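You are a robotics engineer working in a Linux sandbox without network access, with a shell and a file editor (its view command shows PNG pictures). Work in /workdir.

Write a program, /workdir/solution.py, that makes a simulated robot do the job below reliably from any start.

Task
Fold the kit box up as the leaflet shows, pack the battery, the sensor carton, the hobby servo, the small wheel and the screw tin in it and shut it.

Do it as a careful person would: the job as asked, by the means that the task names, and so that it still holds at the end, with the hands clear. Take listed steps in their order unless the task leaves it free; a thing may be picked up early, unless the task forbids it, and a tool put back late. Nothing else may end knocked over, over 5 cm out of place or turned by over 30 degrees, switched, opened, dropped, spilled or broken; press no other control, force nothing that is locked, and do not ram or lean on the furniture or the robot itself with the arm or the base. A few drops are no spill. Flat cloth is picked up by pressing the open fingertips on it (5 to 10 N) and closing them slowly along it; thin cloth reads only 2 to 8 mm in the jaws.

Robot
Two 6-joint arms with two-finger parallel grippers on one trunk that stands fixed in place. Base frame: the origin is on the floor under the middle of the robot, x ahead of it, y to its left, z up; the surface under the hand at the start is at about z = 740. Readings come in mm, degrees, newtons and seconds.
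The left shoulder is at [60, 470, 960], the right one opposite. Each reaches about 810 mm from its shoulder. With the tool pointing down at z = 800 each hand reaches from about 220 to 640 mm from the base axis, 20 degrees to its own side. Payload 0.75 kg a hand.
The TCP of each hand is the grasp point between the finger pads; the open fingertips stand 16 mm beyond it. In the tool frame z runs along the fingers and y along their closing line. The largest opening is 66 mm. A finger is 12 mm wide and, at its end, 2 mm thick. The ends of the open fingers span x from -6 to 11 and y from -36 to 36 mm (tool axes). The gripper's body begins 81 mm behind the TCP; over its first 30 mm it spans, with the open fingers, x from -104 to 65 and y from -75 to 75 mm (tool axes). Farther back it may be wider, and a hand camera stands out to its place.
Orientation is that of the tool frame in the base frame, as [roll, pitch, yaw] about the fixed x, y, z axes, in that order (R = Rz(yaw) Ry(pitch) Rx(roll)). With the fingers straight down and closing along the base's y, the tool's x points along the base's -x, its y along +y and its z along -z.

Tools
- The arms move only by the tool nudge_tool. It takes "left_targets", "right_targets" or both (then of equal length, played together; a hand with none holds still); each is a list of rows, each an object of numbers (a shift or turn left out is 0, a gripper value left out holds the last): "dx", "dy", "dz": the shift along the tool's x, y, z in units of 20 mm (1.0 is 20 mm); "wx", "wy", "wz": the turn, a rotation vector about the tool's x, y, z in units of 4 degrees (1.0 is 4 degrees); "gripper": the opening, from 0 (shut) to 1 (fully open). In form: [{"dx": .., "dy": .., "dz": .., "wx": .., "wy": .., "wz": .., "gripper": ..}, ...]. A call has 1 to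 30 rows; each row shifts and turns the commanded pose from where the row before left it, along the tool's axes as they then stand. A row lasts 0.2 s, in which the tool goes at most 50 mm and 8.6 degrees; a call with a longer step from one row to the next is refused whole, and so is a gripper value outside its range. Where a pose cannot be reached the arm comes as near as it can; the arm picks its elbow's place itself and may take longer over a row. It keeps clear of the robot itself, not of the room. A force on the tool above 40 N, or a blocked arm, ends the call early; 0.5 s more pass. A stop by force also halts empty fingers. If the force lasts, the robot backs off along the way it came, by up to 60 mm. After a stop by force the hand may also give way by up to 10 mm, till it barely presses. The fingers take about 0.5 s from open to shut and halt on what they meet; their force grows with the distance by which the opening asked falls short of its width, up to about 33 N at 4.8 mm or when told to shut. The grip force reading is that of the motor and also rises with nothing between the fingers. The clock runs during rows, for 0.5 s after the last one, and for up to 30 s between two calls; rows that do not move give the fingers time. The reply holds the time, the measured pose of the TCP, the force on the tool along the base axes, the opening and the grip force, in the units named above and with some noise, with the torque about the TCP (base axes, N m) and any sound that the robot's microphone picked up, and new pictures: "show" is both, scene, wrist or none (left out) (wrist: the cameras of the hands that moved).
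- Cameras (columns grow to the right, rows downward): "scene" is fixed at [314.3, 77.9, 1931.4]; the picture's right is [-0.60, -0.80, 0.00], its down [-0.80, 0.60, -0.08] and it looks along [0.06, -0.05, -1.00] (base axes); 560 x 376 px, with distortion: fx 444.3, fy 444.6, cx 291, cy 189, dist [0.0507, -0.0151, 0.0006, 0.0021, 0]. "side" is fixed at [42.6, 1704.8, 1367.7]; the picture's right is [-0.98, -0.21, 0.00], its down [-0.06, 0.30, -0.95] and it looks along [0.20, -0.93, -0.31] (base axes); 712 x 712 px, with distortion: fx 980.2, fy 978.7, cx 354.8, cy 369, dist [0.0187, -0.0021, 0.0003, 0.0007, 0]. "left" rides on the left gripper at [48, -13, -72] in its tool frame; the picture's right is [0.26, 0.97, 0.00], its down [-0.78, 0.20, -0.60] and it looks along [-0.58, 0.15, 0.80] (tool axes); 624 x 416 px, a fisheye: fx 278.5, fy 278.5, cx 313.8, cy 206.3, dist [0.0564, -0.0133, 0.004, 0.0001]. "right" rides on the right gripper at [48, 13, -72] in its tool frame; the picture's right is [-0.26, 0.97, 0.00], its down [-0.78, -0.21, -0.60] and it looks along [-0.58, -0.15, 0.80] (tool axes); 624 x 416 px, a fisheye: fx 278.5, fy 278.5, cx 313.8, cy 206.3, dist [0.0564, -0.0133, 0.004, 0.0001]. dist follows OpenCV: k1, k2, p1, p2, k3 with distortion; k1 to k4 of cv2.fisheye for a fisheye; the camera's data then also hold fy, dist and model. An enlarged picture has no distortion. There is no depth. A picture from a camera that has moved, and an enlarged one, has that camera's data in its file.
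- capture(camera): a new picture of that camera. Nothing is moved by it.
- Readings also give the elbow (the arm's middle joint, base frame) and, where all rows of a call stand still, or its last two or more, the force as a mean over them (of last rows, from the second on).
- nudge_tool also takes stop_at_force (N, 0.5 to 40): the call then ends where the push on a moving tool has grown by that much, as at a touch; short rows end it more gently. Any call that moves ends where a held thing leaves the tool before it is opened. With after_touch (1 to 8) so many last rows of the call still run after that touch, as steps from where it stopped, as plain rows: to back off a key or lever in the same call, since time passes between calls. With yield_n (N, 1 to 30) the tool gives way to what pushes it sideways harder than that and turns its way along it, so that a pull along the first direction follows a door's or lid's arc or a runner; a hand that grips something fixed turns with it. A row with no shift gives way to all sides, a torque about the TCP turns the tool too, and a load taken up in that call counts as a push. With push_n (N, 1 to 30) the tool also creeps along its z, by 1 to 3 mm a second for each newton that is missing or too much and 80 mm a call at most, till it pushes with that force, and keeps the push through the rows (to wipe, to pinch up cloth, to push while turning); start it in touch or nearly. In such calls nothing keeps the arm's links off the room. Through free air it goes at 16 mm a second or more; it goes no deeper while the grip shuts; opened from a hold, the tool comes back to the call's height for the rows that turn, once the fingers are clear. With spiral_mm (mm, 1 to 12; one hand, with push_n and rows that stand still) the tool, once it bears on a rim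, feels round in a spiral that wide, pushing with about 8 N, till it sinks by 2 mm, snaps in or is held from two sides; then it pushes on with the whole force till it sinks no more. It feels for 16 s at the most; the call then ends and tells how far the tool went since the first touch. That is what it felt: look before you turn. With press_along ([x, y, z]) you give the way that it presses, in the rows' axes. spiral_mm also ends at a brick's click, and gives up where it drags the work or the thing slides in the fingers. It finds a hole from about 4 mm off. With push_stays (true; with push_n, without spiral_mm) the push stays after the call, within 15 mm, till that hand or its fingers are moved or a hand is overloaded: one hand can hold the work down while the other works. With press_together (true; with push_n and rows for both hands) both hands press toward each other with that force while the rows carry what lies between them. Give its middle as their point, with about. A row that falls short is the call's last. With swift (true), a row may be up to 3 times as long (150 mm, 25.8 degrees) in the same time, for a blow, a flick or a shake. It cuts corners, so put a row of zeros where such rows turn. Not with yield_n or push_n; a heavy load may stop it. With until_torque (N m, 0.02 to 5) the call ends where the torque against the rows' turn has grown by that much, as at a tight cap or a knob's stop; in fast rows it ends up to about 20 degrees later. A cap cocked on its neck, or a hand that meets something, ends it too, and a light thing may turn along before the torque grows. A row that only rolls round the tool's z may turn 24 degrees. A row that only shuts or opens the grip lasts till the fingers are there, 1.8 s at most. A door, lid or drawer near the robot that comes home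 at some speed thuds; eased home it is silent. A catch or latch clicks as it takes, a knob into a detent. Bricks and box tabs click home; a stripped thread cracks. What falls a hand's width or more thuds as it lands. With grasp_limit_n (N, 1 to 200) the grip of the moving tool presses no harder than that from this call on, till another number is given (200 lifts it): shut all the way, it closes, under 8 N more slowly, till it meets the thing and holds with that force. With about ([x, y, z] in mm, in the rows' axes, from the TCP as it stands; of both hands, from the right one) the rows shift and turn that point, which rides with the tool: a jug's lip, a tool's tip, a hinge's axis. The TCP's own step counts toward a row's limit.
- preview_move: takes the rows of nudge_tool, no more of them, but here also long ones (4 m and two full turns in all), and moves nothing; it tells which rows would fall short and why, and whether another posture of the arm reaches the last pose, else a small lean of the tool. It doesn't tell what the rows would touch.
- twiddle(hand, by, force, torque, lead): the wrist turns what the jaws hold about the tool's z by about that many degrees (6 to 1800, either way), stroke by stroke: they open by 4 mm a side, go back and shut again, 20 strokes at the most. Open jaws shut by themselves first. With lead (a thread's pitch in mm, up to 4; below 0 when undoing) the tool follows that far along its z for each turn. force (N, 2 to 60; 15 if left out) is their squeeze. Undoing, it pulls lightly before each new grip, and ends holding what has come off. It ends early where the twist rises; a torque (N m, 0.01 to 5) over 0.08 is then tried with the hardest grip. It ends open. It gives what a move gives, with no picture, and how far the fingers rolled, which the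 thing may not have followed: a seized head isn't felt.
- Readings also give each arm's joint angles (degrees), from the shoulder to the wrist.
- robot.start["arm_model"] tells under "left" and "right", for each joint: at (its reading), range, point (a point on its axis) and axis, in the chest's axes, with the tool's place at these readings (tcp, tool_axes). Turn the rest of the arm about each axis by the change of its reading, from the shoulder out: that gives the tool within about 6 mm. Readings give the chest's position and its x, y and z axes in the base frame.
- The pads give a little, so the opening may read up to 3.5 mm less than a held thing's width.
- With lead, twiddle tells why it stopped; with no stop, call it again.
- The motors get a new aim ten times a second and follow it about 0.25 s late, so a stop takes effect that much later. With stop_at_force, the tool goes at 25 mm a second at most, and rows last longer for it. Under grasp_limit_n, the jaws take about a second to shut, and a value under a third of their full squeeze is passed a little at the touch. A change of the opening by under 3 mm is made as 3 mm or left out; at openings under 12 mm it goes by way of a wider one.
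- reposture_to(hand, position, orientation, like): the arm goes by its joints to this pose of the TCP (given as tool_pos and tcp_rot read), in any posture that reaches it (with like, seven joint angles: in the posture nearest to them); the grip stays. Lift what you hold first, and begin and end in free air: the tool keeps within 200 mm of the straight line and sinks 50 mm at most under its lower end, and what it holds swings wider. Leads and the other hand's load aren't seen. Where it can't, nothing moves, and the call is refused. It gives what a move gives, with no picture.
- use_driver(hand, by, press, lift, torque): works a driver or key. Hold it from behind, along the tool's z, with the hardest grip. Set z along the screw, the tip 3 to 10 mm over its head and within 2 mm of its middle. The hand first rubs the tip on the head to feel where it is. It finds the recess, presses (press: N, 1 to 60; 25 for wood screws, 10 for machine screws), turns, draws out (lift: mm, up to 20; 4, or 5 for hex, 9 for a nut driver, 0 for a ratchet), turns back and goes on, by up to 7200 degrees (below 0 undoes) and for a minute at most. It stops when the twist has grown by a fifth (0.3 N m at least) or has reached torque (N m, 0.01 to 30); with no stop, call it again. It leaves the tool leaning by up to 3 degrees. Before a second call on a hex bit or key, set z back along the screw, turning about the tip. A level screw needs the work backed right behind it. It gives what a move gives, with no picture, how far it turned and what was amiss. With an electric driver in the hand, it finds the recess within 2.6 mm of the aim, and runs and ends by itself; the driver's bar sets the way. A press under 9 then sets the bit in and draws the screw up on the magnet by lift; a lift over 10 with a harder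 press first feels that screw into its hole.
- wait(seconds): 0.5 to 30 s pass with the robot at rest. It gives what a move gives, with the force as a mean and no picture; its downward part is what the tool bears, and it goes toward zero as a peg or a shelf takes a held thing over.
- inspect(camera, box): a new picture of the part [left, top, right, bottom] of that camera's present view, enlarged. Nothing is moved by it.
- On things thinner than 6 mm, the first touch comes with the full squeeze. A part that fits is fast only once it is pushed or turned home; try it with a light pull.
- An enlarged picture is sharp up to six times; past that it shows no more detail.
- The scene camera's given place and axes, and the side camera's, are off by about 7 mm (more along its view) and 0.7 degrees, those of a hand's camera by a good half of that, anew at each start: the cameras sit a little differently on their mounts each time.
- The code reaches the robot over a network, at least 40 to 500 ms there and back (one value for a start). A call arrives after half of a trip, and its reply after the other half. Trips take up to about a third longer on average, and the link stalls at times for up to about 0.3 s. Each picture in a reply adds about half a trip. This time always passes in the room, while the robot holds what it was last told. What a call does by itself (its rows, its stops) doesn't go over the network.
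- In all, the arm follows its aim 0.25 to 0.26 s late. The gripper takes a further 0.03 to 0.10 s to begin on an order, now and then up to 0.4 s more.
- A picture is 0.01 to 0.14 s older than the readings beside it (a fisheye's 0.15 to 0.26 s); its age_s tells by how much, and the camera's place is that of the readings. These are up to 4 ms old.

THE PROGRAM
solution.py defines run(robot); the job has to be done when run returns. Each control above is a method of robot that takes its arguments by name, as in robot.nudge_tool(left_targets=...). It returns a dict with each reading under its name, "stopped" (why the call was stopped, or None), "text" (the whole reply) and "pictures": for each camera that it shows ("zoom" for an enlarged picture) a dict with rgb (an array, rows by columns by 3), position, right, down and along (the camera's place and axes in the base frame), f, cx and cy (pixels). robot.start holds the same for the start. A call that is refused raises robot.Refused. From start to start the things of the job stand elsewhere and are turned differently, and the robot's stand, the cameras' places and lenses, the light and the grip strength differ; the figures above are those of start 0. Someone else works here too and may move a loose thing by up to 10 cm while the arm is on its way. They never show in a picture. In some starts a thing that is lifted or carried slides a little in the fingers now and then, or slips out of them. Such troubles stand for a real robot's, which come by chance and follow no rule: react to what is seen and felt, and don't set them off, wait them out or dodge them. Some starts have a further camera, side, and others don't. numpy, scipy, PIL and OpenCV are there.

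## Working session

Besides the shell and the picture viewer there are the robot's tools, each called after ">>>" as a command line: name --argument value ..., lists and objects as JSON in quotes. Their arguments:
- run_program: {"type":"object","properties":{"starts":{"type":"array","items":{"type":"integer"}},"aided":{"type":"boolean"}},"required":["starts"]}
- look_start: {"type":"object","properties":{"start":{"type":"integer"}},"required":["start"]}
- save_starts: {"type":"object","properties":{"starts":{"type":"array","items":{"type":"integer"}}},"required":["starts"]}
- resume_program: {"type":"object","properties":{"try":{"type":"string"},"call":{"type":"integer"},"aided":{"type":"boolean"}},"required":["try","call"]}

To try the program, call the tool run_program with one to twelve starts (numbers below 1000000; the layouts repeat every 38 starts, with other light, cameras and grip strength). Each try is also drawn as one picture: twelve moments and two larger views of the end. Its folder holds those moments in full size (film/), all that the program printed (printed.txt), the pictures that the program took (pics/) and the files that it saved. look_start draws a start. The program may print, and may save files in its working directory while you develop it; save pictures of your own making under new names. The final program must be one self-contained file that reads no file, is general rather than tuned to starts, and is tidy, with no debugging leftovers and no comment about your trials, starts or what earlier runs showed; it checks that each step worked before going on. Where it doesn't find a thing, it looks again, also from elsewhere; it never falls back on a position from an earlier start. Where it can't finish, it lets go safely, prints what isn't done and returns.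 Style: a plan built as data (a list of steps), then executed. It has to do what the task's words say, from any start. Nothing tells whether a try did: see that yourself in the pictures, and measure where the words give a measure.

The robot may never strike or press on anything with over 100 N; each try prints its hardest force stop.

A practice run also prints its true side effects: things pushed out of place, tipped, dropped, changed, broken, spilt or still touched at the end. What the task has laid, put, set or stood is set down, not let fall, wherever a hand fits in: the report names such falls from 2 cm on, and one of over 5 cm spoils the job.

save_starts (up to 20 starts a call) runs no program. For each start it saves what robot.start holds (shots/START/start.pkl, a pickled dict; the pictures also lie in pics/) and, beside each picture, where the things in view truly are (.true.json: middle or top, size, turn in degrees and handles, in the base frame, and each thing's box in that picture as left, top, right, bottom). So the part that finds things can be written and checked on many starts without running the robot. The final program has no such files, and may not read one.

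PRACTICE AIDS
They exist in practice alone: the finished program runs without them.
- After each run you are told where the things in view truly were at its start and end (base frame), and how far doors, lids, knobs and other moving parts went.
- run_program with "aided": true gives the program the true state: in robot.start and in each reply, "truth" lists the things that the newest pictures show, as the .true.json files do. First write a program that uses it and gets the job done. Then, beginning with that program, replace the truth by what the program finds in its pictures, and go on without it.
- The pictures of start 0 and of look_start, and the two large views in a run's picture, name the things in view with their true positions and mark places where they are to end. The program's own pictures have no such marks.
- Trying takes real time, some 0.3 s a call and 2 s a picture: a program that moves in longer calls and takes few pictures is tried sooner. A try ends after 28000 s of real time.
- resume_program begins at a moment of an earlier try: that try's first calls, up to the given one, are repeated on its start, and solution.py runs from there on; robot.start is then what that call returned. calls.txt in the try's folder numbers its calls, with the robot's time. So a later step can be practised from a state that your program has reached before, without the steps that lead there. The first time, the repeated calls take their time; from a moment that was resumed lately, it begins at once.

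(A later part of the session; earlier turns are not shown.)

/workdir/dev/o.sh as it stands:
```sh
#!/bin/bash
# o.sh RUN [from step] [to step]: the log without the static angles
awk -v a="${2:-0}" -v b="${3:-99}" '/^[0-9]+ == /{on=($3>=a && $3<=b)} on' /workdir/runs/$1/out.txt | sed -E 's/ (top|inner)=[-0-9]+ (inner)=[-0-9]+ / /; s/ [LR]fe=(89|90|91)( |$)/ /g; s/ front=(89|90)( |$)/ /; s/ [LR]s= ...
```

```bash
cd /workdir && cat src/e_track.py; cat dev/harness.py
```

```text
def panel_rims():
    """Points along every panel's outline, flat: panel's number, place, outward direction, whether it is a cut."""
    rims = [edge_points(panel[3]) for panel in PANELS.values()]
    index = np.repeat(range(len(rims)), [len(P) for P, _ in rims])
    P, N = map(np.vstack, zip(*rims))
    cut = ~np.any([in_outline(panel[3], P + .5 * N) for panel in PANELS.values()], 0)
    return index, np.c_[P, np.full(len(P), CARD / 2)], np.c_[N, np.zeros(len(N))], cut


RIM_PANEL, RIM_AT, RIM_AWAY, RIM_CUT = panel_rims()
SHAPES = [np.vstack([np.linspace((*a, CARD / 2), (*b, CARD / 2), 2 + int(np.linalg.norm(b - a) / 25))[:-1]
                     for a, b in zip(panel[3], np.roll(panel[3], -1, 0))]) for panel in PANELS.values()]


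def placed(box):
    """Turn and shift of every panel in the base frame."""
    R, t = map(np.array, zip(*box.frames().values()))
    return box.R @ R, box.point(t)


def first_hit(frames, eye, rays):
    """How far each ray goes before it meets card, and how squarely that face looks up."""
    best, up = np.full(len(rays), np.inf), np.zeros(len(rays))
    for R, t, panel in zip(*frames, PANELS.values()):
        o, d = (eye - t) @ R, rays @ R
        with np.errstate(divide='ignore', invalid='ignore'):
            far = np.nan_to_num((CARD / 2 - o[2]) / d[:, 2], posinf=-1, neginf=-1)
        hit = (far > 0) & (far < best) & in_outline(panel[3], o[:2] + d[:, :2] * far[:, None])
        best[hit], up[hit] = far[hit], R[2, 2] * np.sign(o[2] - CARD / 2)
    return best, up


def visible_rims(view, box, among=None):
    """The rim points that should show: numbers, flat places, pixels, normals, the colour that falls there, and
    how many pixels farther out the table should show (0 if it should not)."""
    frames = placed(box)
    k = np.arange(len(RIM_AT)) if among is None else np.flatnonzero(among[RIM_PANEL])
    R, t = frames[0][RIM_PANEL[k]], frames[1][RIM_PANEL[k]]
    mid, away = np.einsum('nij,nj->ni', R, RIM_AT[k]) + t, np.einsum('nij,nj->ni', R, RIM_AWAY[k])
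    facing = (unit(view.p - mid) * R[:, :, 2]).sum(1)
    half = np.sign(facing)[:, None] * CARD / 2
    u, n = view.across(mid + half * R[:, :, 2], np.cross(away, R[:, :, 2]), away)
    keep = view.inside(u) & (np.abs(facing) > .12) & (unit(mid - view.p) @ view.R[:, 2] > .2)
    if not keep.any():
        return None
    k, R, mid, facing, half, u, n = (a[keep] for a in (k, R, mid, facing, half, u, n))
    far, lit = np.linalg.norm(mid - view.p, axis=1), R[:, 2, 2] * np.sign(facing) > .5
    cut_face = (((view.project(mid - half * R[:, :, 2]) - u) * n).sum(1) * RIM_CUT[k]).clip(0)
    clear = first_hit(frames, view.p, view.rays(u - 3 * n))[0] > far - 3 - 2 / np.abs(facing) - far * .015
    behind, up = first_hit(frames, view.p, view.rays(u + (2.5 + cut_face)[:, None] * n))
    table = np.isinf(behind) & (view.sample(view.board, u) < .5)
    shows = table | np.where(lit, cut_face > 1.2, RIM_CUT[k] & (up > .8))
    good = clear & shows & (view.sample(view.hidden, u) < .5)
    if not good.any():
        return None
    outer = ~lit & (cut_face > 0)
    flat = RIM_AT[k] + np.where(outer[:, None], -half, half) * Z
    void = table & (view.sample(view.void, u) > .5)
    colour = np.select([lit[:, None], void[:, None], table[:, None]], [X, Y, X - Z], -X)
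    blue = np.where(table & ~void, np.where(outer, 0, cut_face) + 3.5, 0)
    return [a[good] for a in (k, flat, u + (outer * cut_face)[:, None] * n, n, colour, blue)]


def colour_edges(view, u, n, colour, reach):
    """Looks across each point for the nearest strong fall of its colour."""
    s = np.arange(-reach - 3, reach + 3.1, .5)
    uv = u[:, None] + s[None, :, None] * n[:, None]
    rgb, hidden = view.sample(view.rgb, uv), view.sample(view.hidden, uv)
    signal, level = (rgb * colour[:, None]).sum(2), (rgb[..., 0] + rgb[..., 2]) / 2
    i, k = np.arange(6, len(s) - 6), np.arange(len(u))
    before, step, after = (signal[:, i - 2 + d] - signal[:, i + 2 + d] for d in (-1, 0, 1))
    share = step / (level[:, i] + 15)
    good = (share > .11) & (step >= before) & (step >= after) & (hidden[:, i] < .5) & view.inside(uv[:, i])
    score = np.where(good, np.log(share.clip(.01, .3)) - np.abs(s[i]) / reach, -9)
    j = score.argmax(1)
    a, b, c = before[k, j], step[k, j], after[k, j]
    off = s[i[j]] + .25 * (c - a) / np.maximum(2 * b - a - c, 1e-3)
    return score[k, j] > -9, u + off[:, None] * n


def carried_by(name):
    """Which panels turn with this crease."""
    def hangs(panel):
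        return panel == name or panel != 'floor' and hangs(PANELS[panel][0])
    return np.array([hangs(panel) for panel in PANELS])


def rim_score(view, rims):
    """Counts the rim points that a picture shows, less half of those that it does not."""
    if not rims:
        return 0
    u, n, colour, blue = rims[2:]
    met, at = colour_edges(view, u, n, colour, 3.5)
    met &= (blue == 0) | (view.sample(view.bare, at + blue[:, None] * n) > -.3)
    return 1.5 * met.sum() - .5 * len(met)


def cover(views, box):
    """How many more pixels of card than of bare table lie within the box's shape."""
    outlines, total = [(R @ points.T).T + t for points, R, t in zip(SHAPES, *placed(box))], 0
    for view in views:
        shape = np.zeros(view.hidden.shape, np.uint8)
        for outline in np.split(view.project(np.vstack(outlines)), np.cumsum(list(map(len, outlines)))[:-1]):
            cv2.fillPoly(shape, [np.int32(outline.clip(-2000, 2000) * 16)], 1, shift=4)
        total -= cv2.sumElems(view.bare * shape)[0]
    return total


def fold_score(box, views, creases):
    """How well the pictures show the rims of the panels that turn with some creases."""
    among = np.any([carried_by(name) for name in creases], 0)
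    return sum(rim_score(view, visible_rims(view, box, among)) for view in views)


def scan(box, views, folds):
    """Folds the box in that of these ways which the pictures bear out best; returns its rim score."""
    boxes = [box.folded(fold) for fold in folds]
    covers = np.array([cover(views, other) for other in boxes])
    likely = covers.argsort()[::-1][:40]
    scores = np.array([fold_score(boxes[i], views, folds[0]) for i in likely])
    best = np.argmax(scores + covers[likely] / 100)
    box.fold.update(folds[likely[best]])
    return scores[best]


def settle(misses, x, spread):
    """One step of a fit that is not led astray by wild misses, and that expects x to be 0 give or take spread."""
    r, step = misses(x), np.zeros(len(x))
    J = np.column_stack([misses(x + d) - r for d in .01 * np.eye(len(x))]) / .01
    for _ in range(12):
        weighted = J.T / (1 + (r + J @ step) ** 2)
        step = -np.linalg.solve(weighted @ J + np.diag(spread ** -2.), weighted @ r + x / spread ** 2)
    return x + step


def track(box, views, creases, unsure, reaches):
    """Fits the box's place and some creases to pictures, leaving out what turns with the unsure ones.

    Returns the share of the rim that was met, across and along the box."""
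    sure = ~np.any([carried_by(name) for name in (None, *unsure)], 0)
    at0, fold0, eyes = box.at.copy(), [box.fold[c] for c in creases], [(view.p, view.R) for view in views]
    spread = np.r_[7, 7, 1.7, np.full(len(creases), 7), np.tile(np.repeat((.17, .07), 3), len(views))]
    x = np.zeros(len(spread))

    def edges(x):
        box.at = at0 + x[:3]
        box.fold.update(zip(creases, fold0 + x[3:3 + len(creases)]))
        for view, (p, R), y in zip(views, eyes, x[3 + len(creases):].reshape(-1, 6)):
            view.p, view.R = p + y[:3], rot(y[3:]) @ R
        R, t = placed(box)
        return np.concatenate([((view.project(np.einsum('nij,nj->ni', R[RIM_PANEL[k]], flat) + t[RIM_PANEL[k]]) - u) * n).sum(1)
                               for view, k, flat, n, _, u in found])

    for reach in reaches:
        rims = [(view, visible_rims(view, box, sure)) for view in views]
        found = [(view, r[0], r[1], r[3], *colour_edges(view, *r[2:5], reach)) for view, r in rims if r]
        if not found:
            return np.zeros(2)
        k, good = (np.concatenate([f[i] for f in found]) for i in (1, 4))
        for _ in range(2):
            x = settle(lambda x: edges(x)[good] / max(.7, reach / 5), x, spread)
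        met = good & (np.abs(edges(x)) < 2)
    across = np.abs(RIM_AWAY[k, 0]) > .7
    length = np.concatenate([np.linalg.norm(np.diff(r[2], axis=0, prepend=0), axis=1) for _, r in rims if r]).clip(0, 5) / 5
    return vec(*[(length[met & kind].sum() + 3) / (length[kind].sum() + 6) for kind in (across, ~across)])


def locate(expected, views, creases=(), folds=None):
    """Tracks the box from where it should be, and from round about if it is not plainly there.

    Returns the box, the share of its rim that was met, and the score of the best of the folds."""
    loose, tried = [name for name in expected.loose if name not in creases], []
    loose += [('front ear', s) for s in (1, -1) if expected.fold['inner'] > 85]

    def start_from(at, handicap):
        box, score = expected.moved(at), np.inf
        for view in views:
            view.place()
        shares = track(box, views, creases, loose + list(folds[0] if folds else ()), (24, 14, 8, 4, 2.5))
        if folds:
            score = scan(box, views, folds)
            shares = max(shares, track(box, views, creases, loose, (6, 4, 2.5)), key=min)
            score = max(score, fold_score(box, views, folds[0]) - 20)
        tried.append((shares.sum() - handicap, box, shares.min(), score))
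        return max(tried, key=lambda t: t[0])[1:]

    box, share, score = start_from(expected.at, 0)
    if share < .65 or np.linalg.norm((box.at - expected.at) * (1, 1, 5)) > 12:
        for shift in (X, -X, Y, -Y):
            box, share, score = start_from(expected.at + 24 * shift, .08)
        at, pivot = box.at, views[0].on_level(views[0].c, TABLE)[0, :2]
        for turn in (4, -4, 8, -8):
            box, share, score = start_from(vec(*pivot + rot(Z * turn)[:2, :2] @ (at[:2] - pivot), at[2] + turn), .08)
    return box, share, score


def bright_from(view, box):
    """Seen from low in front: at what height over the front wall's foot the lit lid or flap begins."""
    heights = np.arange(25, 165, .5)
    points = box.point(lattice(np.linspace(-35, 35, 15), (-END,), heights))
    light = np.median(view.sample(view.red, view.project(points)).reshape(15, -1), 0)
    rise = np.convolve(light, np.r_[np.linspace(0, 1, 24), np.linspace(-1, 0, 24)], 'valid')
    i = 23 + rise.argmax()
    return heights[i] if light[i + 4:i + 20].sum() > 1.45 * light[i - 20:i - 4].sum() else np.inf

# ================================================================ dev harness (not in the final program)
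import json, pickle, time, os, traceback
from PIL import Image
np.set_printoptions(precision=1, suppress=True, linewidth=200)
_out = open('out.txt', 'w')
def say(*a): print(*a, file=_out, flush=True)
NAMES = {'front': 'front wall', 'top': 'wall top', 'inner': 'inner wall', 'back': 'back wall', 'lid': 'lid', 'flap': 'lid flap'}
for _s, _w in ((1, 'right'), (-1, 'left')):
    NAMES.update({('side', _s): _w + ' side', ('front ear', _s): _w + ' front ear', ('back ear', _s): _w + ' back ear', ('wing', _s): _w + ' lid wing'})
def short(name): return name if isinstance(name, str) else ('R' if name[1] > 0 else 'L') + ''.join(w[0] for w in name[0].split())
class Spy:
    def __init__(s, robot, n=0):
        s._r = robot; s.start = robot.start; s.Refused = robot.Refused; s.n = n; s.truth = {}; s.fresh = set(); s.log = open('log.jsonl', 'w'); s.note(robot.start); s.last = robot.start; s.tag = ''; s.peak = 0
    def note(s, r):
        if r.get('truth'):
            s.fresh = {t['name'] for t in r['truth']}
            s.truth.update({t['name']: t for t in r['truth']})
    def __getattr__(s, name):
        def f(**k):
            s.n += 1
            try: r = getattr(s._r, name)(**k)
            except s.Refused as e:
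                say(s.n, 'REFUSED', name, e); raise
            s.note(r)
            if 'clock' in r: s.last = r
            d = {a: b for a, b in r.items() if a not in ('pictures', 'text')}
            d['n'] = s.n; d['call'] = name; d['tag'] = s.tag; d['pics'] = list(r.get('pictures') or [])
            if not d['pics']: d.pop('truth', None)
            s.log.write(json.dumps(d, default=str) + '\n'); s.log.flush()
            odd = {a: b for a, b in d.items() if not a.startswith(('left_', 'right_', 'chest', 'clock', 'truth', 'n', 'call', 'tag', 'pics', 'stop')) and 'joints allow' not in a and b and name not in ('inspect', 'capture')}
            if odd: say(s.n, '!!', str(odd)[:200])
            return r
        return f
    def true(s, c):
        n = 'kit box ' + NAMES[c]; return '%.0f' % s.truth[n]['now'] if n in s.fresh else '?'
    def folds(s): return ' '.join('%s=%s' % (short(c), s.true(c)) for c in NAMES if s.true(c) not in ('?', '0', '-0'))
def pack(o):
    t = type(o).__name__
    if t == 'Arm': return ('@arm', o.name)
    if t == 'Hands': return ('@hands', {a.name: dict(a.__dict__) for a in o.arms}, o.clicks)
    if t == 'Item': return ('@item', o.name, o.at, o.score)
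    if t in ('Box', 'View'): return ('@' + t, {k: pack(v) for k, v in o.__dict__.items() if k not in ('rgb', 'red', 'blueness', 'hidden', 'void', 'bare', 'board')})
    if isinstance(o, dict): return {pack(k): pack(v) for k, v in o.items()}
    if isinstance(o, (list, tuple)): return type(o)(pack(v) for v in o)
    return o
def save(job, i):
    spy = job.hands.robot
    pickle.dump((spy.n, i, spy.truth, {k: pack(v) for k, v in job.__dict__.items()}), open('ck_%d.pkl' % spy.n, 'wb'))
def load(robot, path):
    n, i, truth, d = pickle.load(open('/workdir/runs/' + path, 'rb'))
    spy = Spy(robot, n); spy.truth = {**truth, **spy.truth}
    hands = Hands.__new__(Hands); hands.robot = spy; hands.reply = robot.start; hands.clicks = d['hands'][2]
    for name, a in d['hands'][1].items():
        arm = Arm.__new__(Arm); arm.__dict__.update(a); setattr(hands, name, arm)
    hands.arms = hands.left, hands.right
    def un(o):
        if isinstance(o, tuple) and o and isinstance(o[0], str) and o[0].startswith('@'):
            if o[0] == '@arm': return getattr(hands, o[1])
            if o[0] == '@hands': return hands
            if o[0] == '@item':
                x, = [it for it in make_items() if it.name == o[1]]; x.at, x.score = o[2:]; return x
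            c = globals()[o[0][1:]]; x = c.__new__(c); x.__dict__.update({k: un(v) for k, v in o[1].items()}); return x
        if isinstance(o, dict): return {un(k): un(v) for k, v in o.items()}
        if isinstance(o, (list, tuple)): return type(o)(un(v) for v in o)
        return o
    job = Dev.__new__(Dev); job.__dict__.update({k: un(v) for k, v in d.items()})
    return job, i
def overlay(view, box, name):
    im = cv2.resize((255 * (view.rgb / 255) ** .7).astype('u1'), None, fx=1.5, fy=1.5, interpolation=cv2.INTER_LINEAR)
    rims = visible_rims(view, box)
    if rims:
        good, e = colour_edges(view, *rims[2:5], 2.5)
        for a, b, g in zip(rims[2], e, good): cv2.circle(im, tuple(int(c) for c in np.round((a * 1.5 + .25) * 4)), 6, (0, 255, 0) if g and np.linalg.norm(a - b) < 2 else (255, 0, 0), -1, cv2.LINE_AA, 2)
    Image.fromarray(im).save(name, quality=85)
_track = track; _locate = locate; _shares = []; _got = []
def track(*a, **k):
    _shares.append(0); return _track(*a, **k)
def locate(b, views, *a):
    r = _locate(b, views, *a); _got[:] = r
    for v in views: v.place()
    return r
_seen = []
class Dev(Job):
    def view(s, arm, way=None, height=110):
        v = super().view(arm, way, height); spy = s.hands.robot; _seen.append((spy.n, v, set(spy.fresh)))
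        pickle.dump((pack(s.box), [(pack(v), cv2.imencode('.png', v.rgb.astype('u1'))[1])], None, spy.truth, spy.fresh), open('v%03d.pkl' % spy.n, 'wb'))
        return v
    def look(s, arm, *ways, creases=(), folds=None, height=110):
        spy = s.hands.robot; _shares.clear(); _seen.clear(); _got.clear()
        try: super().look(arm, *ways, creases=creases, folds=folds, height=height)
        finally:
            if _got:
                t = spy.truth.get('kit box'); b, share, score = _got; spy.fresh = set().union(*[f for _, _, f in _seen])
                say(','.join(str(n) for n, *_ in _seen), ' look', arm.name[0], b.at, 'err', np.r_[b.at[:2] - t['centre'][:2], wrap(b.at[2] - t['yaw'])] if t else '', 'share %.2f/%d' % (share, len(_shares)), 's%.0f' % score if folds else '', ' '.join('%s=%.0f(%s)' % (short(c), b.fold[c], spy.true(c)) for c in creases), '|', spy.folds() if len(creases) else '')
                for n, v, _ in _seen: overlay(v, b, 'o%03d.jpg' % n)
    def tell(s, tag):
        b = s.box
        say(s.hands.robot.n, '  ', tag, ' | '.join('%s %s F%s w%.0f' % (a.name[0], b.local(a.tip()).round().astype(int), (a.force @ b.R).round().astype(int), a.width) for a in s.hands.arms))
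    def move(s, arm, ways, height=None, **k):
        try: super().move(arm, ways, height, **k)
        finally:
            if arm.push.any() or k.get('grasp_limit_n'): s.tell('miss %s' % ((arm.tip() - arm.goal[0]) @ s.box.R))
            if PEEK and height is None: s.peek('m', *PEEK)
    def gauge_gap(s):
        r = super().gauge_gap(); spy = s.hands.robot; overlay(_seen[-1][1], s.box, 'o%03d.jpg' % spy.n)
        say(spy.n, '  GAP %.0f lid=%.0f(%s)' % (r[0], lid_angle(*r, s.box.fold['flap']), spy.true('lid'))); return r
    def items_now(s, items):
        T = s.hands.robot.truth
        for it in items:
            say(s.hands.robot.n, ' item', it.name, it.at, '%.2f' % it.score, 'true', T[it.name]['centre'] if it.name in T else None, T[it.name]['yaw'] if it.name in T else None)
    def search(s, items, scene): super().search(items, scene); s.items_now(items)
    def spot(s, item): arm = super().spot(item); s.items_now([item]); return arm
    def overview(s):
        v = super().overview(); Image.fromarray(v.rgb.astype('u1')).save('s%03d.jpg' % s.hands.robot.n); return v
    def find_again(s):
        super().find_again(); say(s.hands.robot.n, '  found again', s.box.at)
    def rake(s, item, arm):
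        a = item.at.copy(); super().rake(item, arm); say(s.hands.robot.n, '  RAKE', item.name, a, item.at)
    def stays(s, item, arm, way):
        r = super().stays(item, arm, way); s.items_now([item]); return r
    def let_go(s):
        s.peek('trouble'); super().let_go()
    def peek(s, tag, at=(0, 30, 25), half=220):
        spy = s.hands.robot
        if not spy.truth: return
        cam = 'side' if 'side' in FIXED else 'scene'
        v = FIXED[cam]; P = s.box.point(at); u = v.project(P); k = half * v.f[0] / np.linalg.norm(P - v.p); W, H = v.size
        box = [int(max(0, u[0] - k)), int(max(0, u[1] - k * H / W)), int(min(W, u[0] + k)), int(min(H, u[1] + k * H / W))]
        if box[2] - box[0] < 20 or box[3] - box[1] < 20: return
        im = spy.inspect(camera=cam, box=box)['pictures']['zoom']['rgb']
        Image.fromarray((255 * (im / 255.) ** .7).astype('u1')).save('p%03d_%s.jpg' % (spy.n, tag), quality=90)
        say(spy.n, '  peek', tag, spy.folds())
FIXED = {}
PEEK = None
def run(robot):
    global RESUME
    def off(path):
        d = pickle.load(open('/workdir/runs/' + path, 'rb'))[3]['hands'][1]
        return sum(np.linalg.norm(d[a]['reading'][0] - robot.start[a + '_tool_pos']) for a in d)
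    if RESUME and robot.start['clock'] > 1:
        RESUME = min(RESUME.split(','), key=off)
        job, first = load(robot, RESUME); FIXED.update(pickle.load(open('/workdir/runs/' + RESUME.split('/')[0] + '/fixed.pkl', 'rb')))
        for c, d in FIXED.items(): FIXED[c] = View.__new__(View); FIXED[c].__dict__.update(d[1])
    else:
        job, first = Dev(Spy(robot)), 0; FIXED.update({c: View(p) for c, p in robot.start['pictures'].items() if c in ('scene', 'side')})
    pickle.dump(pack(FIXED), open('fixed.pkl', 'wb'))
    spy = job.hands.robot
    try:
        for i, (label, step, *args) in list(enumerate(PLAN))[first:LAST]:
            save(job, i); spy.tag = label; say(spy.n, '== %d %s t=%.0f' % (i, label, spy.last['clock']))
            def logged(job, *args):
                try: getattr(job, step.__name__)(*args)
                except Failed as e:
                    say(spy.n, 'TROUBLE', e, [f.name for f in traceback.extract_tb(e.__traceback__)][1:]); job.tell('at'); raise
            if not attempt(job, label, logged, *args):
                say(spy.n, 'GAVE UP', label); return
        save(job, i + 1); job.let_go(); say(spy.n, 'DONE t=%.0f' % spy.last['clock'])
    except Exception:
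        say('CRASH', traceback.format_exc())
```

```bash
cd /workdir && python3 dev/sum.py 083; for s in 77 81 92 84 34; do echo "--- $s"; dev/o.sh 083_start$s 20 21 | cut -c1-220; done
```

```text
083_start112 2@20: . . 1 17 94 3@43: 3 15 23 94 4@63: -42 92 5@69: -42 89 6@74: . . 7@79: 2/-3 2/8 45/17 8@92: 45/15 cc . 9@100: -41 87 10@108: -41 95 11@113: . . 1 15 23 101 12@138: 1 2 18 102 13@155: 2 17 70 14@169: . . 17@194: rake 20@227: 2/-3 11/-6 47/25 gap104:64(64) miss[-11 14  2] gap54:78(?) 100/79 DONE t=897
083_start34 2@12: . . 1 17 95 3@34: 3 13 21 95 4@54: -44 91 5@60: -42 90 6@65: . . 7@70: 2/-3 1/10 45/15 8@83: 46/14 cc . 9@91: -41 89 10@99: -41 93 11@104: . . 0 17 95 12@123: -1 16 97 13@138: 1 15 25 69 14@157: . . 16@173: <<176 the sensor carton is no longer where it was>> 19@209: rake 20@226: 1/-0 9/-4 45/29 gap94:67(67) gap55:77(?) 103/77 DONE t=896
083_start35 1@12: rake 2@42: . . 1 17 96 3@64: 2 15 21 94 4@84: -41 92 5@90: -44 89 6@95: . . . 7@101: 2/-3 1/9 45/15 8@114: 43/17 cc . 9@126: -43 90 10@133: -39 93 11@138: . . 1 16 25 98 12@162: 0 14 25 94 102 13@184: 2 16 68 14@198: . . 20@251: 1/-1 10/-1 46/27 gap103:65(65) miss[11 16 2] gap56:78(?) 100/79 DONE t=1035
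083_start37 1@12: rake 2@40: . . 1 16 95 3@63: 3 15 22 95 4@83: -41 90 5@89: -43 90 6@94: . . 7@99: 1/-2 1/9 46/16 8@112: 45/13 cc . 9@120: -43 89 10@128: . . -40 91 11@138: . . 2 16 miss[12 -3 -5] miss[11 -3 -5] 101 12@158: 1 17 93 102 13@176: . . 2 14 25 69 14@200: . . . 15@209: <<216 the battery is not properly in the fingers>> 19@257: <<263 stopped in row 8 (right hand): the held thing left the tool; the commanded pose is now the measured one>> 20@277: 2/-2 10/-5 ERR[1 -7 -1] 46/29 gap104:64(64) miss[11 13 4] gap55:78(?) 106/74 DONE t=1180
083_start76 2@12: . . 1 15 22 95 3@40: 2 14 24 95 4@60: -39 91 5@66: -41 89 6@71: . . 7@76: -0/1 0/12 44/17 8@89: 45/16 cc . 9@100: -41 87 10@108: -40 94 11@113: . . 1 15 24 98 12@138: -1 15 25 96 13@157: . 2 14 23 69 14@178: . . 20@230: 1/-0 10/-5 46/25 gap108:63(63) miss[13 15 3] gap53:78(?) 89/89 DONE t=902
083_start77 2@19: . . 1 17 95 3@41: . . 3 14 21 94 4@70: -43 91 5@77: . . -43 91 6@92: . . 7@97: 2/-4 1/9 45/14 8@110: 45/14 cc . 9@118: -42 90 10@126: . . -39 94 11@136: . . -1 16 94 99 12@160: . . 1 2 17 miss[-12 12 -4] 58 102 13@189: . . 2 16 69 14@208: . . 16@224: rake 18@249: <<255 stopped in row 8 (right hand): the held thing left the tool; the commanded pose is now the measured one>> 20@278: 2/-2 11/-5 46/27 gap94:67(67) miss[11 15 5] gap55:78(?) 71/4 <<313 the lid does not stay down>> 87/3 gap62:76(91) gap64:75(91) gap63:75(91) gap64:75(91) <<339 the lid is not where the hand should hold it>> SHARE0.34 75(88!)/17 <<348 the box is not where it was>> SHARE0.36 75(88!)/15 <<355 the box is not where it was>> <<356 GAVE UP shut the lid>>
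083_start79 2@12: . . . 1 14 24 95 3@44: 2 14 19 95 4@64: . . -44 90 5@79: -42 91 6@84: . . 7@89: 2/-3 1/11 45/16 8@102: 45/16 cc . 9@113: -41 90 10@120: -41 94 11@125: . . 2 15 24 97 12@149: -0 15 25 98 13@167: . 2 16 26 71 14@187: . . 16@203: rake 20@245: 1/-0 4/9 45/28 gap90:68(68) miss[10 11 4] gap54:78(?) 101/79 DONE t=1075
083_start81 2@12: . . 1 16 95 3@34: 2 15 24 94 4@54: -41 89 5@60: -41 91 6@65: . . 7@70: 0/-1 1/9 46/15 8@83: 46/13 cc . 9@91: -41 92 10@99: . . -39 92 11@110: . . -0 16 94 12@130: -0 16 97 13@145: 2 15 23 67 14@164: . . 20@216: 1/-0 8/-3 41/33 gap99:66(66) miss[10 16 3] gap55:78(?) 75/2 <<252 the lid does not stay down>> ERR[5 -6 0] 76/2 <<262 a panel cannot be made out>> ERR[4 -6 0] 76/2 <<271 a panel cannot be made out>> 75/2 <<280 a panel cannot be made out>> <<281 GAVE UP shut the lid>>
083_start82 2@26: . . 1 17 93 3@48: . . 3 16 24 95 4@76: -43 91 5@82: . . -38 89 6@97: . . 7@102: 1/-1 1/10 45/14 8@115: 45/13 cc . 9@123: -37 89 10@131: . . -42 94 11@141: . . 1 16 24 93 96 12@170: . . 1 17 97 13@188: 1 15 25 67 14@207: . . 15@212: rake 17@239: <<245 stopped in row 20 (left hand): the held thing left the tool; the commanded pose is now the measured one>> 20@279: -0/1 9/-4 47/27 gap95:67(67) miss[9 12 4] gap54:78(?) 101/79 DONE t=1156
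083_start84 2@12: 1 16 24 95 3@32: . . 4 16 23 94 4@61: -39 91 5@67: -42 91 6@72: . . 7@77: 1/-3 1/11 45/15 8@90: 45/17 cc . 9@98: -41 88 10@106: -38 93 11@111: . . 0 16 25 97 12@135: -0 16 miss[-12  6  0] miss[-12 16 -8] miss[-14 16 -3] miss[-16 16  2] miss[-18 16  6] 56 103 13@157: . . 2 17 68 14@176: . . 20@230: 1/-1 10/2 48/26 gap96:67(67) gap54:78(?) 100/79 DONE t=968
083_start92 2@19: . . . 1 15 23 94 3@49: 3 14 20 94 4@69: -42 90 5@75: -42 91 6@80: . . 7@85: 2/-3 1/9 45/16 8@98: 45/15 cc . 9@109: -42 87 10@117: -40 95 11@122: . . 1 15 22 miss[-20 -5 -4] miss[-25 -3 -10] miss[-26 -3 -4] <<145 stopped in row 17 (left hand): the force on the tool passed its limit at 40 N>> 65 98 12@159: . . . 1 4 18 91 103 13@191: 1 17 70 14@205: . . . 16@225: rake 20@270: 1/-1 12/-6 48/27 gap81:70(70) miss[9 -1 17] <<298 the flap does not go behind the front wall>> 83/88 gap54:78(94) 101/78 DONE t=1133
083_start93 2@26: . . 1 17 95 3@48: 3 <<52 stopped in row 14 (left hand): the force on the tool passed its limit at 42 N>> 2 15 23 94 4@78: -38 90 5@84: -41 88 6@89: . . 7@94: -0/0 0/11 44/15 8@107: 44/15 cc . 9@115: -41 90 10@123: -37 92 11@128: . . -0 16 98 12@148: -0 17 103 13@163: 1 15 25 68 14@182: . . 20@236: 3/-3 6/4 46/27 gap106:64(64) miss[13 13 3] gap54:78(?) 102/78 DONE t=925
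--- 77
278 == 20 shut the lid t=934
279,280 look r [398.2 23.3 179.3] err [-4.8 -1.7 -0.7] share 0.78/2 s224 back=2(?) lid=-2(-0) | flap=66 Rbe=92 Rw=98 Lw=102
281 look l [401. 23.2 179.2] err [-2. -1.8 -0.8] share 0.79/1 | 
283 miss [2. -1.9 1.5] l [2 -91 59] F[2 -4 30] w0 | r [2 381 188] F[1 0 0] w66
284 miss [1.2 -0.9 -1.2] l [2 -91 59] F[2 -3 29] w0 | r [1 331 22] F[-1 -1 2] w2
288,289 look r [399.8 22.3 179.4] err [-3.2 -2.7 -0.6] share 0.75/2 s224 back=11(?) lid=-5(?) | flap=66 Rbe=92 Lbe=90
292 miss [-0.1 0.6 -0.2] l [0 -92 59] F[-1 -1 27] w0 | r [0 -34 148] F[1 4 1] w0
295,296 look r [397.8 21.2 179.4] err [-5.2 -3.8 -0.6] share 0.65/18 s177 back=46(?) lid=27(?) | flap=66 Rbe=92 Rw=98 Lbe=90
299 miss [2.4 -0.8 -1.1] l [-2 -94 58] F[-3 -1 26] w0 | r [2 78 68] F[3 4 3] w65
301 miss [2.6 -0.2 -1.4] l [2 -136 84] F[-3 1 -1] w0 | r [3 72 61] F[1 3 1] w62
302 look l [402.6 21.8 179.5] err [-0.4 -3.2 -0.5] share 0.73/1 | 
303 GAP 94 lid=67(67)
305 miss [11.1 14.6 5.4] l [11 -51 69] F[-1 -2 3] w44 | r [7 68 60] F[1 5 2] w63
307 miss [3.3 0.2 -0.1] l [3 -76 58] F[3 -2 1] w55 | r [12 60 62] F[1 2 1] w63
310 look l [406.5 32.4 178.9] err [-2.5 -3.6 -0.1] share 0.79/1 | 
311 GAP 55 lid=78(?)
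312,313 look r [406.9 36.3 178.8] err [-2.1 0.3 -0.2] share 0.70/2 s55 back=71(?) lid=4(91) | lid=91 flap=88 Rw=98 
313 TROUBLE the lid does not stay down ['shut']
313 at l [4 -185 51] F[0 0 2] w66 | r [1 385 189] F[-1 0 2] w66
314 peek trouble lid=91 flap=88 Rw=98 
318 found again [406.9 36.3 178.8]
319,320 look r [405.9 36.2 178.6] err [-3.1 0.2 -0.4] share 0.72/2 s52 back=87(88) lid=3(91) | top=83 back=88 lid=91 flap=88 Rbe=92 Rw=98 Lbe=90 Lw=101
322 look l [406.6 33.4 178.5] err [-2.4 -2.6 -0.5] share 0.62/9 | 
324 miss [1.4 -1.8 1.8] l [1 -91 60] F[3 -3 27] w0 | r [-1 378 188] F[1 0 0] w66
326 miss [5.4 -2.5 -1.2] l [1 -91 59] F[-1 -2 26] w0 | r [5 76 68] F[1 1 1] w66
328 miss [5.4 -1.8 -1.6] l [0 -135 83] F[-3 1 -1] w0 | r [5 70 61] F[2 2 2] w63
329 look l [408.2 33.3 178.5] err [-0.8 -2.7 -0.5] share 0.69/1 | 
330 GAP 62 lid=76(91)
331 miss [5.1 -1.8 -4.2] l [0 -190 51] F[-1 1 1] w66 | r [7 70 66] F[-1 -1 -1] w63
332 look l [408.1 33.7 178.8] err [-0.9 -2.3 -0.2] share 0.72/1 | 
333 GAP 64 lid=75(91)
334 miss [5.1 -2. -4.4] l [0 -188 51] F[0 0 1] w66 | r [7 70 74] F[-1 -1 -2] w63
335 look l [408.2 33. 178.8] err [-0.8 -3. -0.2] share 0.70/1 | 
336 GAP 63 lid=75(91)
337 miss [7. -2.9 -4.8] l [2 -190 50] F[0 0 1] w66 | r [9 69 81] F[-1 0 -1] w63
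338 look l [408.6 33. 178.7] err [-0.4 -3. -0.3] share 0.75/1 | 
339 GAP 64 lid=75(91)
339 TROUBLE the lid is not where the hand should hold it ['shut', 'lower_lid']
339 at l [0 -191 50] F[-1 0 2] w66 | r [8 68 85] F[-1 -1 -2] w63
340 peek trouble back=88 lid=91 flap=89 Rbe=90 Lbe=90
345 found again [408.6 33. 178.7]
346,347,348 look r [405.5 37.4 179.4] err [-3.5 1.4 0.4] share 0.34/36 s49 back=75(88) lid=17(91) | top=83 back=88 lid=91 flap=89 Rbe=90 Rw=98 Lbe=90 Lw=101
348 TROUBLE the box is not where it was ['shut', 'gauge_lid', 'look', 'look']
348 at l [263 -193 289] F[-1 0 0] w66 | r [35 382 240] F[1 0 0] w66
349 peek trouble top=83 back=88 flap=89 Rbe=90 Rw=98 Lbe=90
352 found again [408.6 33. 178.7]
353,354,355 look r [406.9 36.6 179. ] err [-2.1 0.6 -0. ] share 0.36/36 s48 back=75(88) lid=15(91) | top=83 back=88 lid=91 flap=89 Rbe=90 Rw=98 Lbe=90 Lw=101
355 TROUBLE the box is not where it was ['shut', 'gauge_lid', 'look', 'look']
355 at l [263 -189 292] F[0 -1 0] w66 | r [38 382 241] F[0 1 2] w66
356 peek trouble top=83 back=88 flap=89 Rbe=90 Rw=98 Lbe=90
356 GAVE UP shut the lid
--- 81
216 == 20 shut the lid t=761
217,218 look r [412.6 14.8 177.8] err [-1.4 -2.2 -0.2] share 0.76/2 s208 back=1(?) lid=-0(-0) | flap=66 Rbe=90 Rw=94 Lw=96
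219 look l [413.9 17.8 178.2] err [-0.1 0.8 0.2] share 0.77/1 | 
221 miss [2.1 0.2 2.3] l [2 -89 60] F[3 -4 32] w0 | r [3 379 190] F[-1 0 1] w66
222 miss [1.3 -3.1 0.1] l [2 -89 60] F[1 -2 31] w0 | r [1 329 24] F[-1 -1 2] w2
226,227 look r [414.1 14.5 178. ] err [-0.9 -2.5 0. ] share 0.76/2 s229 back=8(?) lid=-3(?) | flap=66 Rbe=90 Lbe=91
230 miss [0.8 -0.9 0.9] l [2 -92 60] F[-1 0 28] w0 | r [1 -38 151] F[3 4 0] w0
233,234,235 look r [414.6 13.7 177.8] err [-0.4 -3.3 -0.2] share 0.72/36 s230 back=41(?) lid=33(?) | flap=65 Rbe=90 Rw=94 Lbe=91
237 miss [3.1 -2.2 -2. ] l [3 -92 60] F[-1 -1 28] w0 | r [3 76 67] F[2 3 1] w66
239 miss [3. -1.5 -2. ] l [0 -135 83] F[-3 1 -1] w0 | r [3 70 60] F[2 5 3] w62
240 look l [413.5 17.6 178.4] err [-1.5 0.6 0.4] share 0.76/1 | 
241 GAP 99 lid=66(66)
243 miss [10.3 16.1 3.2] l [10 -49 67] F[-2 -2 3] w44 | r [3 68 60] F[1 3 2] w63
245 miss [1.4 2.6 -2.1] l [1 -74 56] F[3 -3 1] w56 | r [8 61 62] F[2 2 1] w63
248 look l [417.7 28.1 178.2] err [-3.3 0.1 0.2] share 0.76/1 | 
249 GAP 55 lid=78(?)
250,251,252 look r [420. 25.2 178.1] err [-1. -2.8 0.1] share 0.67/4 s12 back=75(?) lid=2(92) | lid=92 flap=88 Rw=94 
252 TROUBLE the lid does not stay down ['shut']
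252 at l [5 -192 48] F[0 0 0] w66 | r [36 378 240] F[-1 0 1] w66
253 peek trouble lid=92 flap=88 Rw=94 
259 found again [419.8 28.3 177.9]
260,261,262 look r [423.7 22.9 177.8] err [2.7 -5.1 -0.2] share 0.64/36 s-21 back=76(?) lid=2(92) | lid=92 flap=88 Rw=94 Lw=96
262 TROUBLE a panel cannot be made out ['shut', 'gauge_lid', 'look', 'look']
262 at l [-2 -147 221] F[1 0 0] w66 | r [35 382 240] F[-1 0 1] w66
263 peek trouble lid=92 flap=88 Rw=94 Lw=96
268 found again [419.9 28.4 178. ]
269,270,271 look r [422.5 23.7 177.7] err [1.5 -4.3 -0.3] share 0.67/20 s0 back=76(?) lid=2(92) | lid=92 flap=88 Rw=94 Lw=96
271 TROUBLE a panel cannot be made out ['shut', 'gauge_lid', 'look', 'look']
271 at l [0 -149 221] F[2 0 0] w66 | r [35 381 240] F[-1 0 1] w66
272 peek trouble lid=92 flap=88 Rw=94 Lw=96
277 found again [419.6 28.3 178. ]
278,279,280 look r [423.3 24.4 178. ] err [2.3 -3.6 -0. ] share 0.67/20 s-22 back=75(?) lid=2(92) | lid=92 flap=88 Rw=94 Lw=96
280 TROUBLE a panel cannot be made out ['shut', 'gauge_lid', 'look', 'look']
280 at l [-2 -150 221] F[2 -1 0] w66 | r [37 381 240] F[0 0 1] w66
281 peek trouble lid=92 flap=88 Rw=94 Lw=96
281 GAVE UP shut the lid
--- 92
270 == 20 shut the lid t=924
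271,272 look l [403.6 -15. 0.9] err [-4.4 -1. -0.1] share 0.75/2 s263 back=1(?) lid=-1(?) | flap=67 Rbe=86 Lbe=93
273,274 look r [403.7 -12.1 0.7] err [-4.3 1.9 -0.3] share 0.57/18 | 
276 miss [-1.3 1.3 1.9] l [-2 381 184] F[0 -1 0] w66 | r [-1 -88 60] F[0 -1 26] w0
277 miss [-2.8 -2. -5.6] l [-3 330 18] F[1 -1 1] w2 | r [-1 -88 60] F[0 0 28] w0
281,282 look l [404.3 -11.4 0.6] err [-3.7 2.6 -0.4] share 0.82/2 s251 back=12(?) lid=-6(?) | flap=67 Rbe=87 Lbe=93
285 miss [-0.4 -1.2 -4.1] l [0 -35 143] F[-3 4 0] w0 | r [-2 -88 60] F[2 0 27] w0
288,289,290 look l [404.7 -9. 1. ] err [-3.3 5. -0. ] share 0.66/20 s278 back=48(?) lid=27(?) | flap=66 Rbe=88 Lbe=93 Lw=97
292 miss [-4.4 -1.9 -5.2] l [-4 77 64] F[-3 4 2] w66 | r [-3 -91 60] F[2 -1 25] w0
294 miss [-3.7 -1.5 -4.9] l [-4 70 57] F[-2 4 3] w63 | r [-1 -134 83] F[3 1 -2] w0
295 look r [405.8 -12.5 0.5] err [-2.2 1.5 -0.5] share 0.61/9 | 
296 GAP 81 lid=70(70)
298 miss [9.4 -0.6 17.2] l [-2 74 53] F[-2 12 6] w63 | r [9 -66 81] F[-6 -21 28] w44
298 TROUBLE the flap does not go behind the front wall ['shut', 'tuck']
298 at l [-2 74 53] F[-2 12 6] w63 | r [9 -66 81] F[-6 -21 28] w44
299 peek trouble front=91 back=87 lid=80 flap=84 Rbe=90 Lbe=90
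306 found again [402.9 -1.9 -2.5]
307,308,309 look l [401.8 -6.1 -2.9] err [-4.2 -1.1 -0.9] share 0.68/20 s502 back=83(?) lid=88(85) | lid=85 flap=92 Rw=102 Lw=96
311 miss [-1.5 0. -2.8] l [-37 383 237] F[0 0 1] w66 | r [-2 -76 55] F[0 1 2] w56
314 look r [403.3 -4.1 -3.1] err [-2.7 0.9 -1.1] share 0.81/1 | 
315 GAP 54 lid=78(94)
316,317 look l [403. -6. -2.7] err [-3. -1. -0.7] share 0.66/2 s206 back=101(?) lid=78(94) | lid=94 flap=86 Lw=96
318 peek trouble lid=94 flap=86 Lw=96
319 DONE t=1133
--- 84
230 == 20 shut the lid t=797
231,232 look r [406.8 21.3 178.8] err [-3.2 0.3 -0.2] share 0.78/2 s227 back=1(?) lid=-1(-0) | flap=66 Rbe=91 Rw=96 Lw=102
233 look l [407.9 22. 178.9] err [-2.1 1. -0.1] share 0.73/1 | 
235 miss [0.7 0.4 2. ] l [1 -89 60] F[1 -2 27] w0 | r [1 378 188] F[0 0 1] w66
236 miss [1.3 -1.8 -1. ] l [1 -89 60] F[0 0 27] w0 | r [1 331 22] F[0 -1 2] w2
240,241 look r [408.4 21.8 179.2] err [-2.6 0.8 0.2] share 0.78/2 s247 back=10(?) lid=2(?) | flap=66 Rbe=91 Lbe=88
244 miss [0.3 -2.2 -2.6] l [1 -89 60] F[-3 1 26] w0 | r [0 -34 144] F[3 5 0] w0
247,248,249 look r [408.2 18.6 178.9] err [-1.8 -2.4 -0.1] share 0.69/36 s266 back=48(?) lid=26(?) | flap=66 Rbe=91 Rw=96 Lbe=89
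251 miss [3.8 -2.2 -2.1] l [2 -93 60] F[-2 -1 24] w0 | r [4 76 67] F[2 4 2] w66
253 miss [3.9 -0.7 -2. ] l [0 -136 85] F[-3 2 -2] w0 | r [4 71 60] F[2 3 2] w63
254 look l [409. 22.9 179.5] err [-1. 0.9 0.5] share 0.73/1 | 
255 GAP 96 lid=67(67)
257 miss [-0.6 2.7 1.2] l [-1 -63 65] F[-2 -7 2] w44 | r [6 71 57] F[2 8 4] w64
259 miss [-1.1 -0.5 -0.4] l [-1 -77 58] F[2 -2 1] w56 | r [11 62 58] F[2 2 0] w63
262 look l [407.1 32.9 180.1] err [-2.9 0.9 1.1] share 0.78/1 | 
263 GAP 54 lid=78(?)
264,265 look r [407.3 34.1 179.2] err [-2.7 2.1 0.2] share 0.68/2 s228 back=100(?) lid=79(93) | lid=93 flap=87 Rw=96 
266 peek trouble lid=93 flap=87 Rw=96 
267 DONE t=968
--- 34
226 == 20 shut the lid t=733
227,228 look r [419. -61. 179.] err [2. -2. -0.] share 0.78/2 s250 back=1(?) lid=-0(-0) | flap=67 Rbe=91 Rw=94 Lw=96
229 look l [418.5 -59.8 179. ] err [1.5 -0.8 -0. ] share 0.81/1 | 
231 miss [0.1 -2.1 1.1] l [0 -91 59] F[0 0 26] w0 | r [-1 379 189] F[0 0 0] w66
232 miss [1.6 -1.6 -0.4] l [0 -91 59] F[-1 0 27] w0 | r [2 331 23] F[-1 -1 3] w2
236,237 look r [420.2 -61.5 179.4] err [2.2 -1.5 0.4] share 0.72/2 s234 back=9(?) lid=-4(?) | flap=66 Rbe=91 Lbe=89
240 miss [0.2 0. -0. ] l [1 -94 59] F[-4 2 26] w0 | r [0 -37 150] F[2 3 1] w0
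243,244 look r [420.3 -61.5 179.4] err [2.3 -2.5 0.4] share 0.61/18 s186 back=45(?) lid=29(?) | flap=67 Rbe=91 Rw=94 Lbe=90
247 miss [2.9 -1.1 -2.4] l [2 -95 59] F[-3 1 25] w0 | r [3 77 66] F[3 3 2] w66
249 miss [2.3 -1.2 -2. ] l [0 -136 84] F[-3 3 -1] w0 | r [2 71 60] F[3 3 2] w63
250 look l [420.1 -56. 179.9] err [2.1 1. -0.1] share 0.82/1 | 
251 GAP 94 lid=67(67)
253 miss [3. 4.1 4.9] l [3 -61 69] F[-1 -7 4] w44 | r [1 72 58] F[2 7 4] w64
255 miss [2.2 2.3 8.3] l [2 -74 67] F[6 -7 9] w55 | r [5 63 59] F[1 1 1] w63
256 miss [2.4 1.5 2.7] l [2 -75 61] F[-1 2 14] w55 | r [5 63 59] F[2 2 1] w63
257 miss [2.4 1.5 2.5] l [2 -75 61] F[1 -1 12] w55 | r [4 63 59] F[2 2 1] w63
258 miss [2.9 -0.8 -5.8] l [3 -77 52] F[0 0 11] w56 | r [4 63 59] F[1 1 1] w63
261 look l [421.3 -48.1 180.4] err [2.3 1.9 0.4] share 0.82/1 | 
262 GAP 55 lid=77(?)
263,264 look r [420.7 -49.9 180. ] err [1.7 0.1 0. ] share 0.68/2 s178 back=103(?) lid=77(94) | lid=94 flap=86 Rw=93 
265 peek trouble lid=94 flap=86 Rw=93 
266 DONE t=896
```

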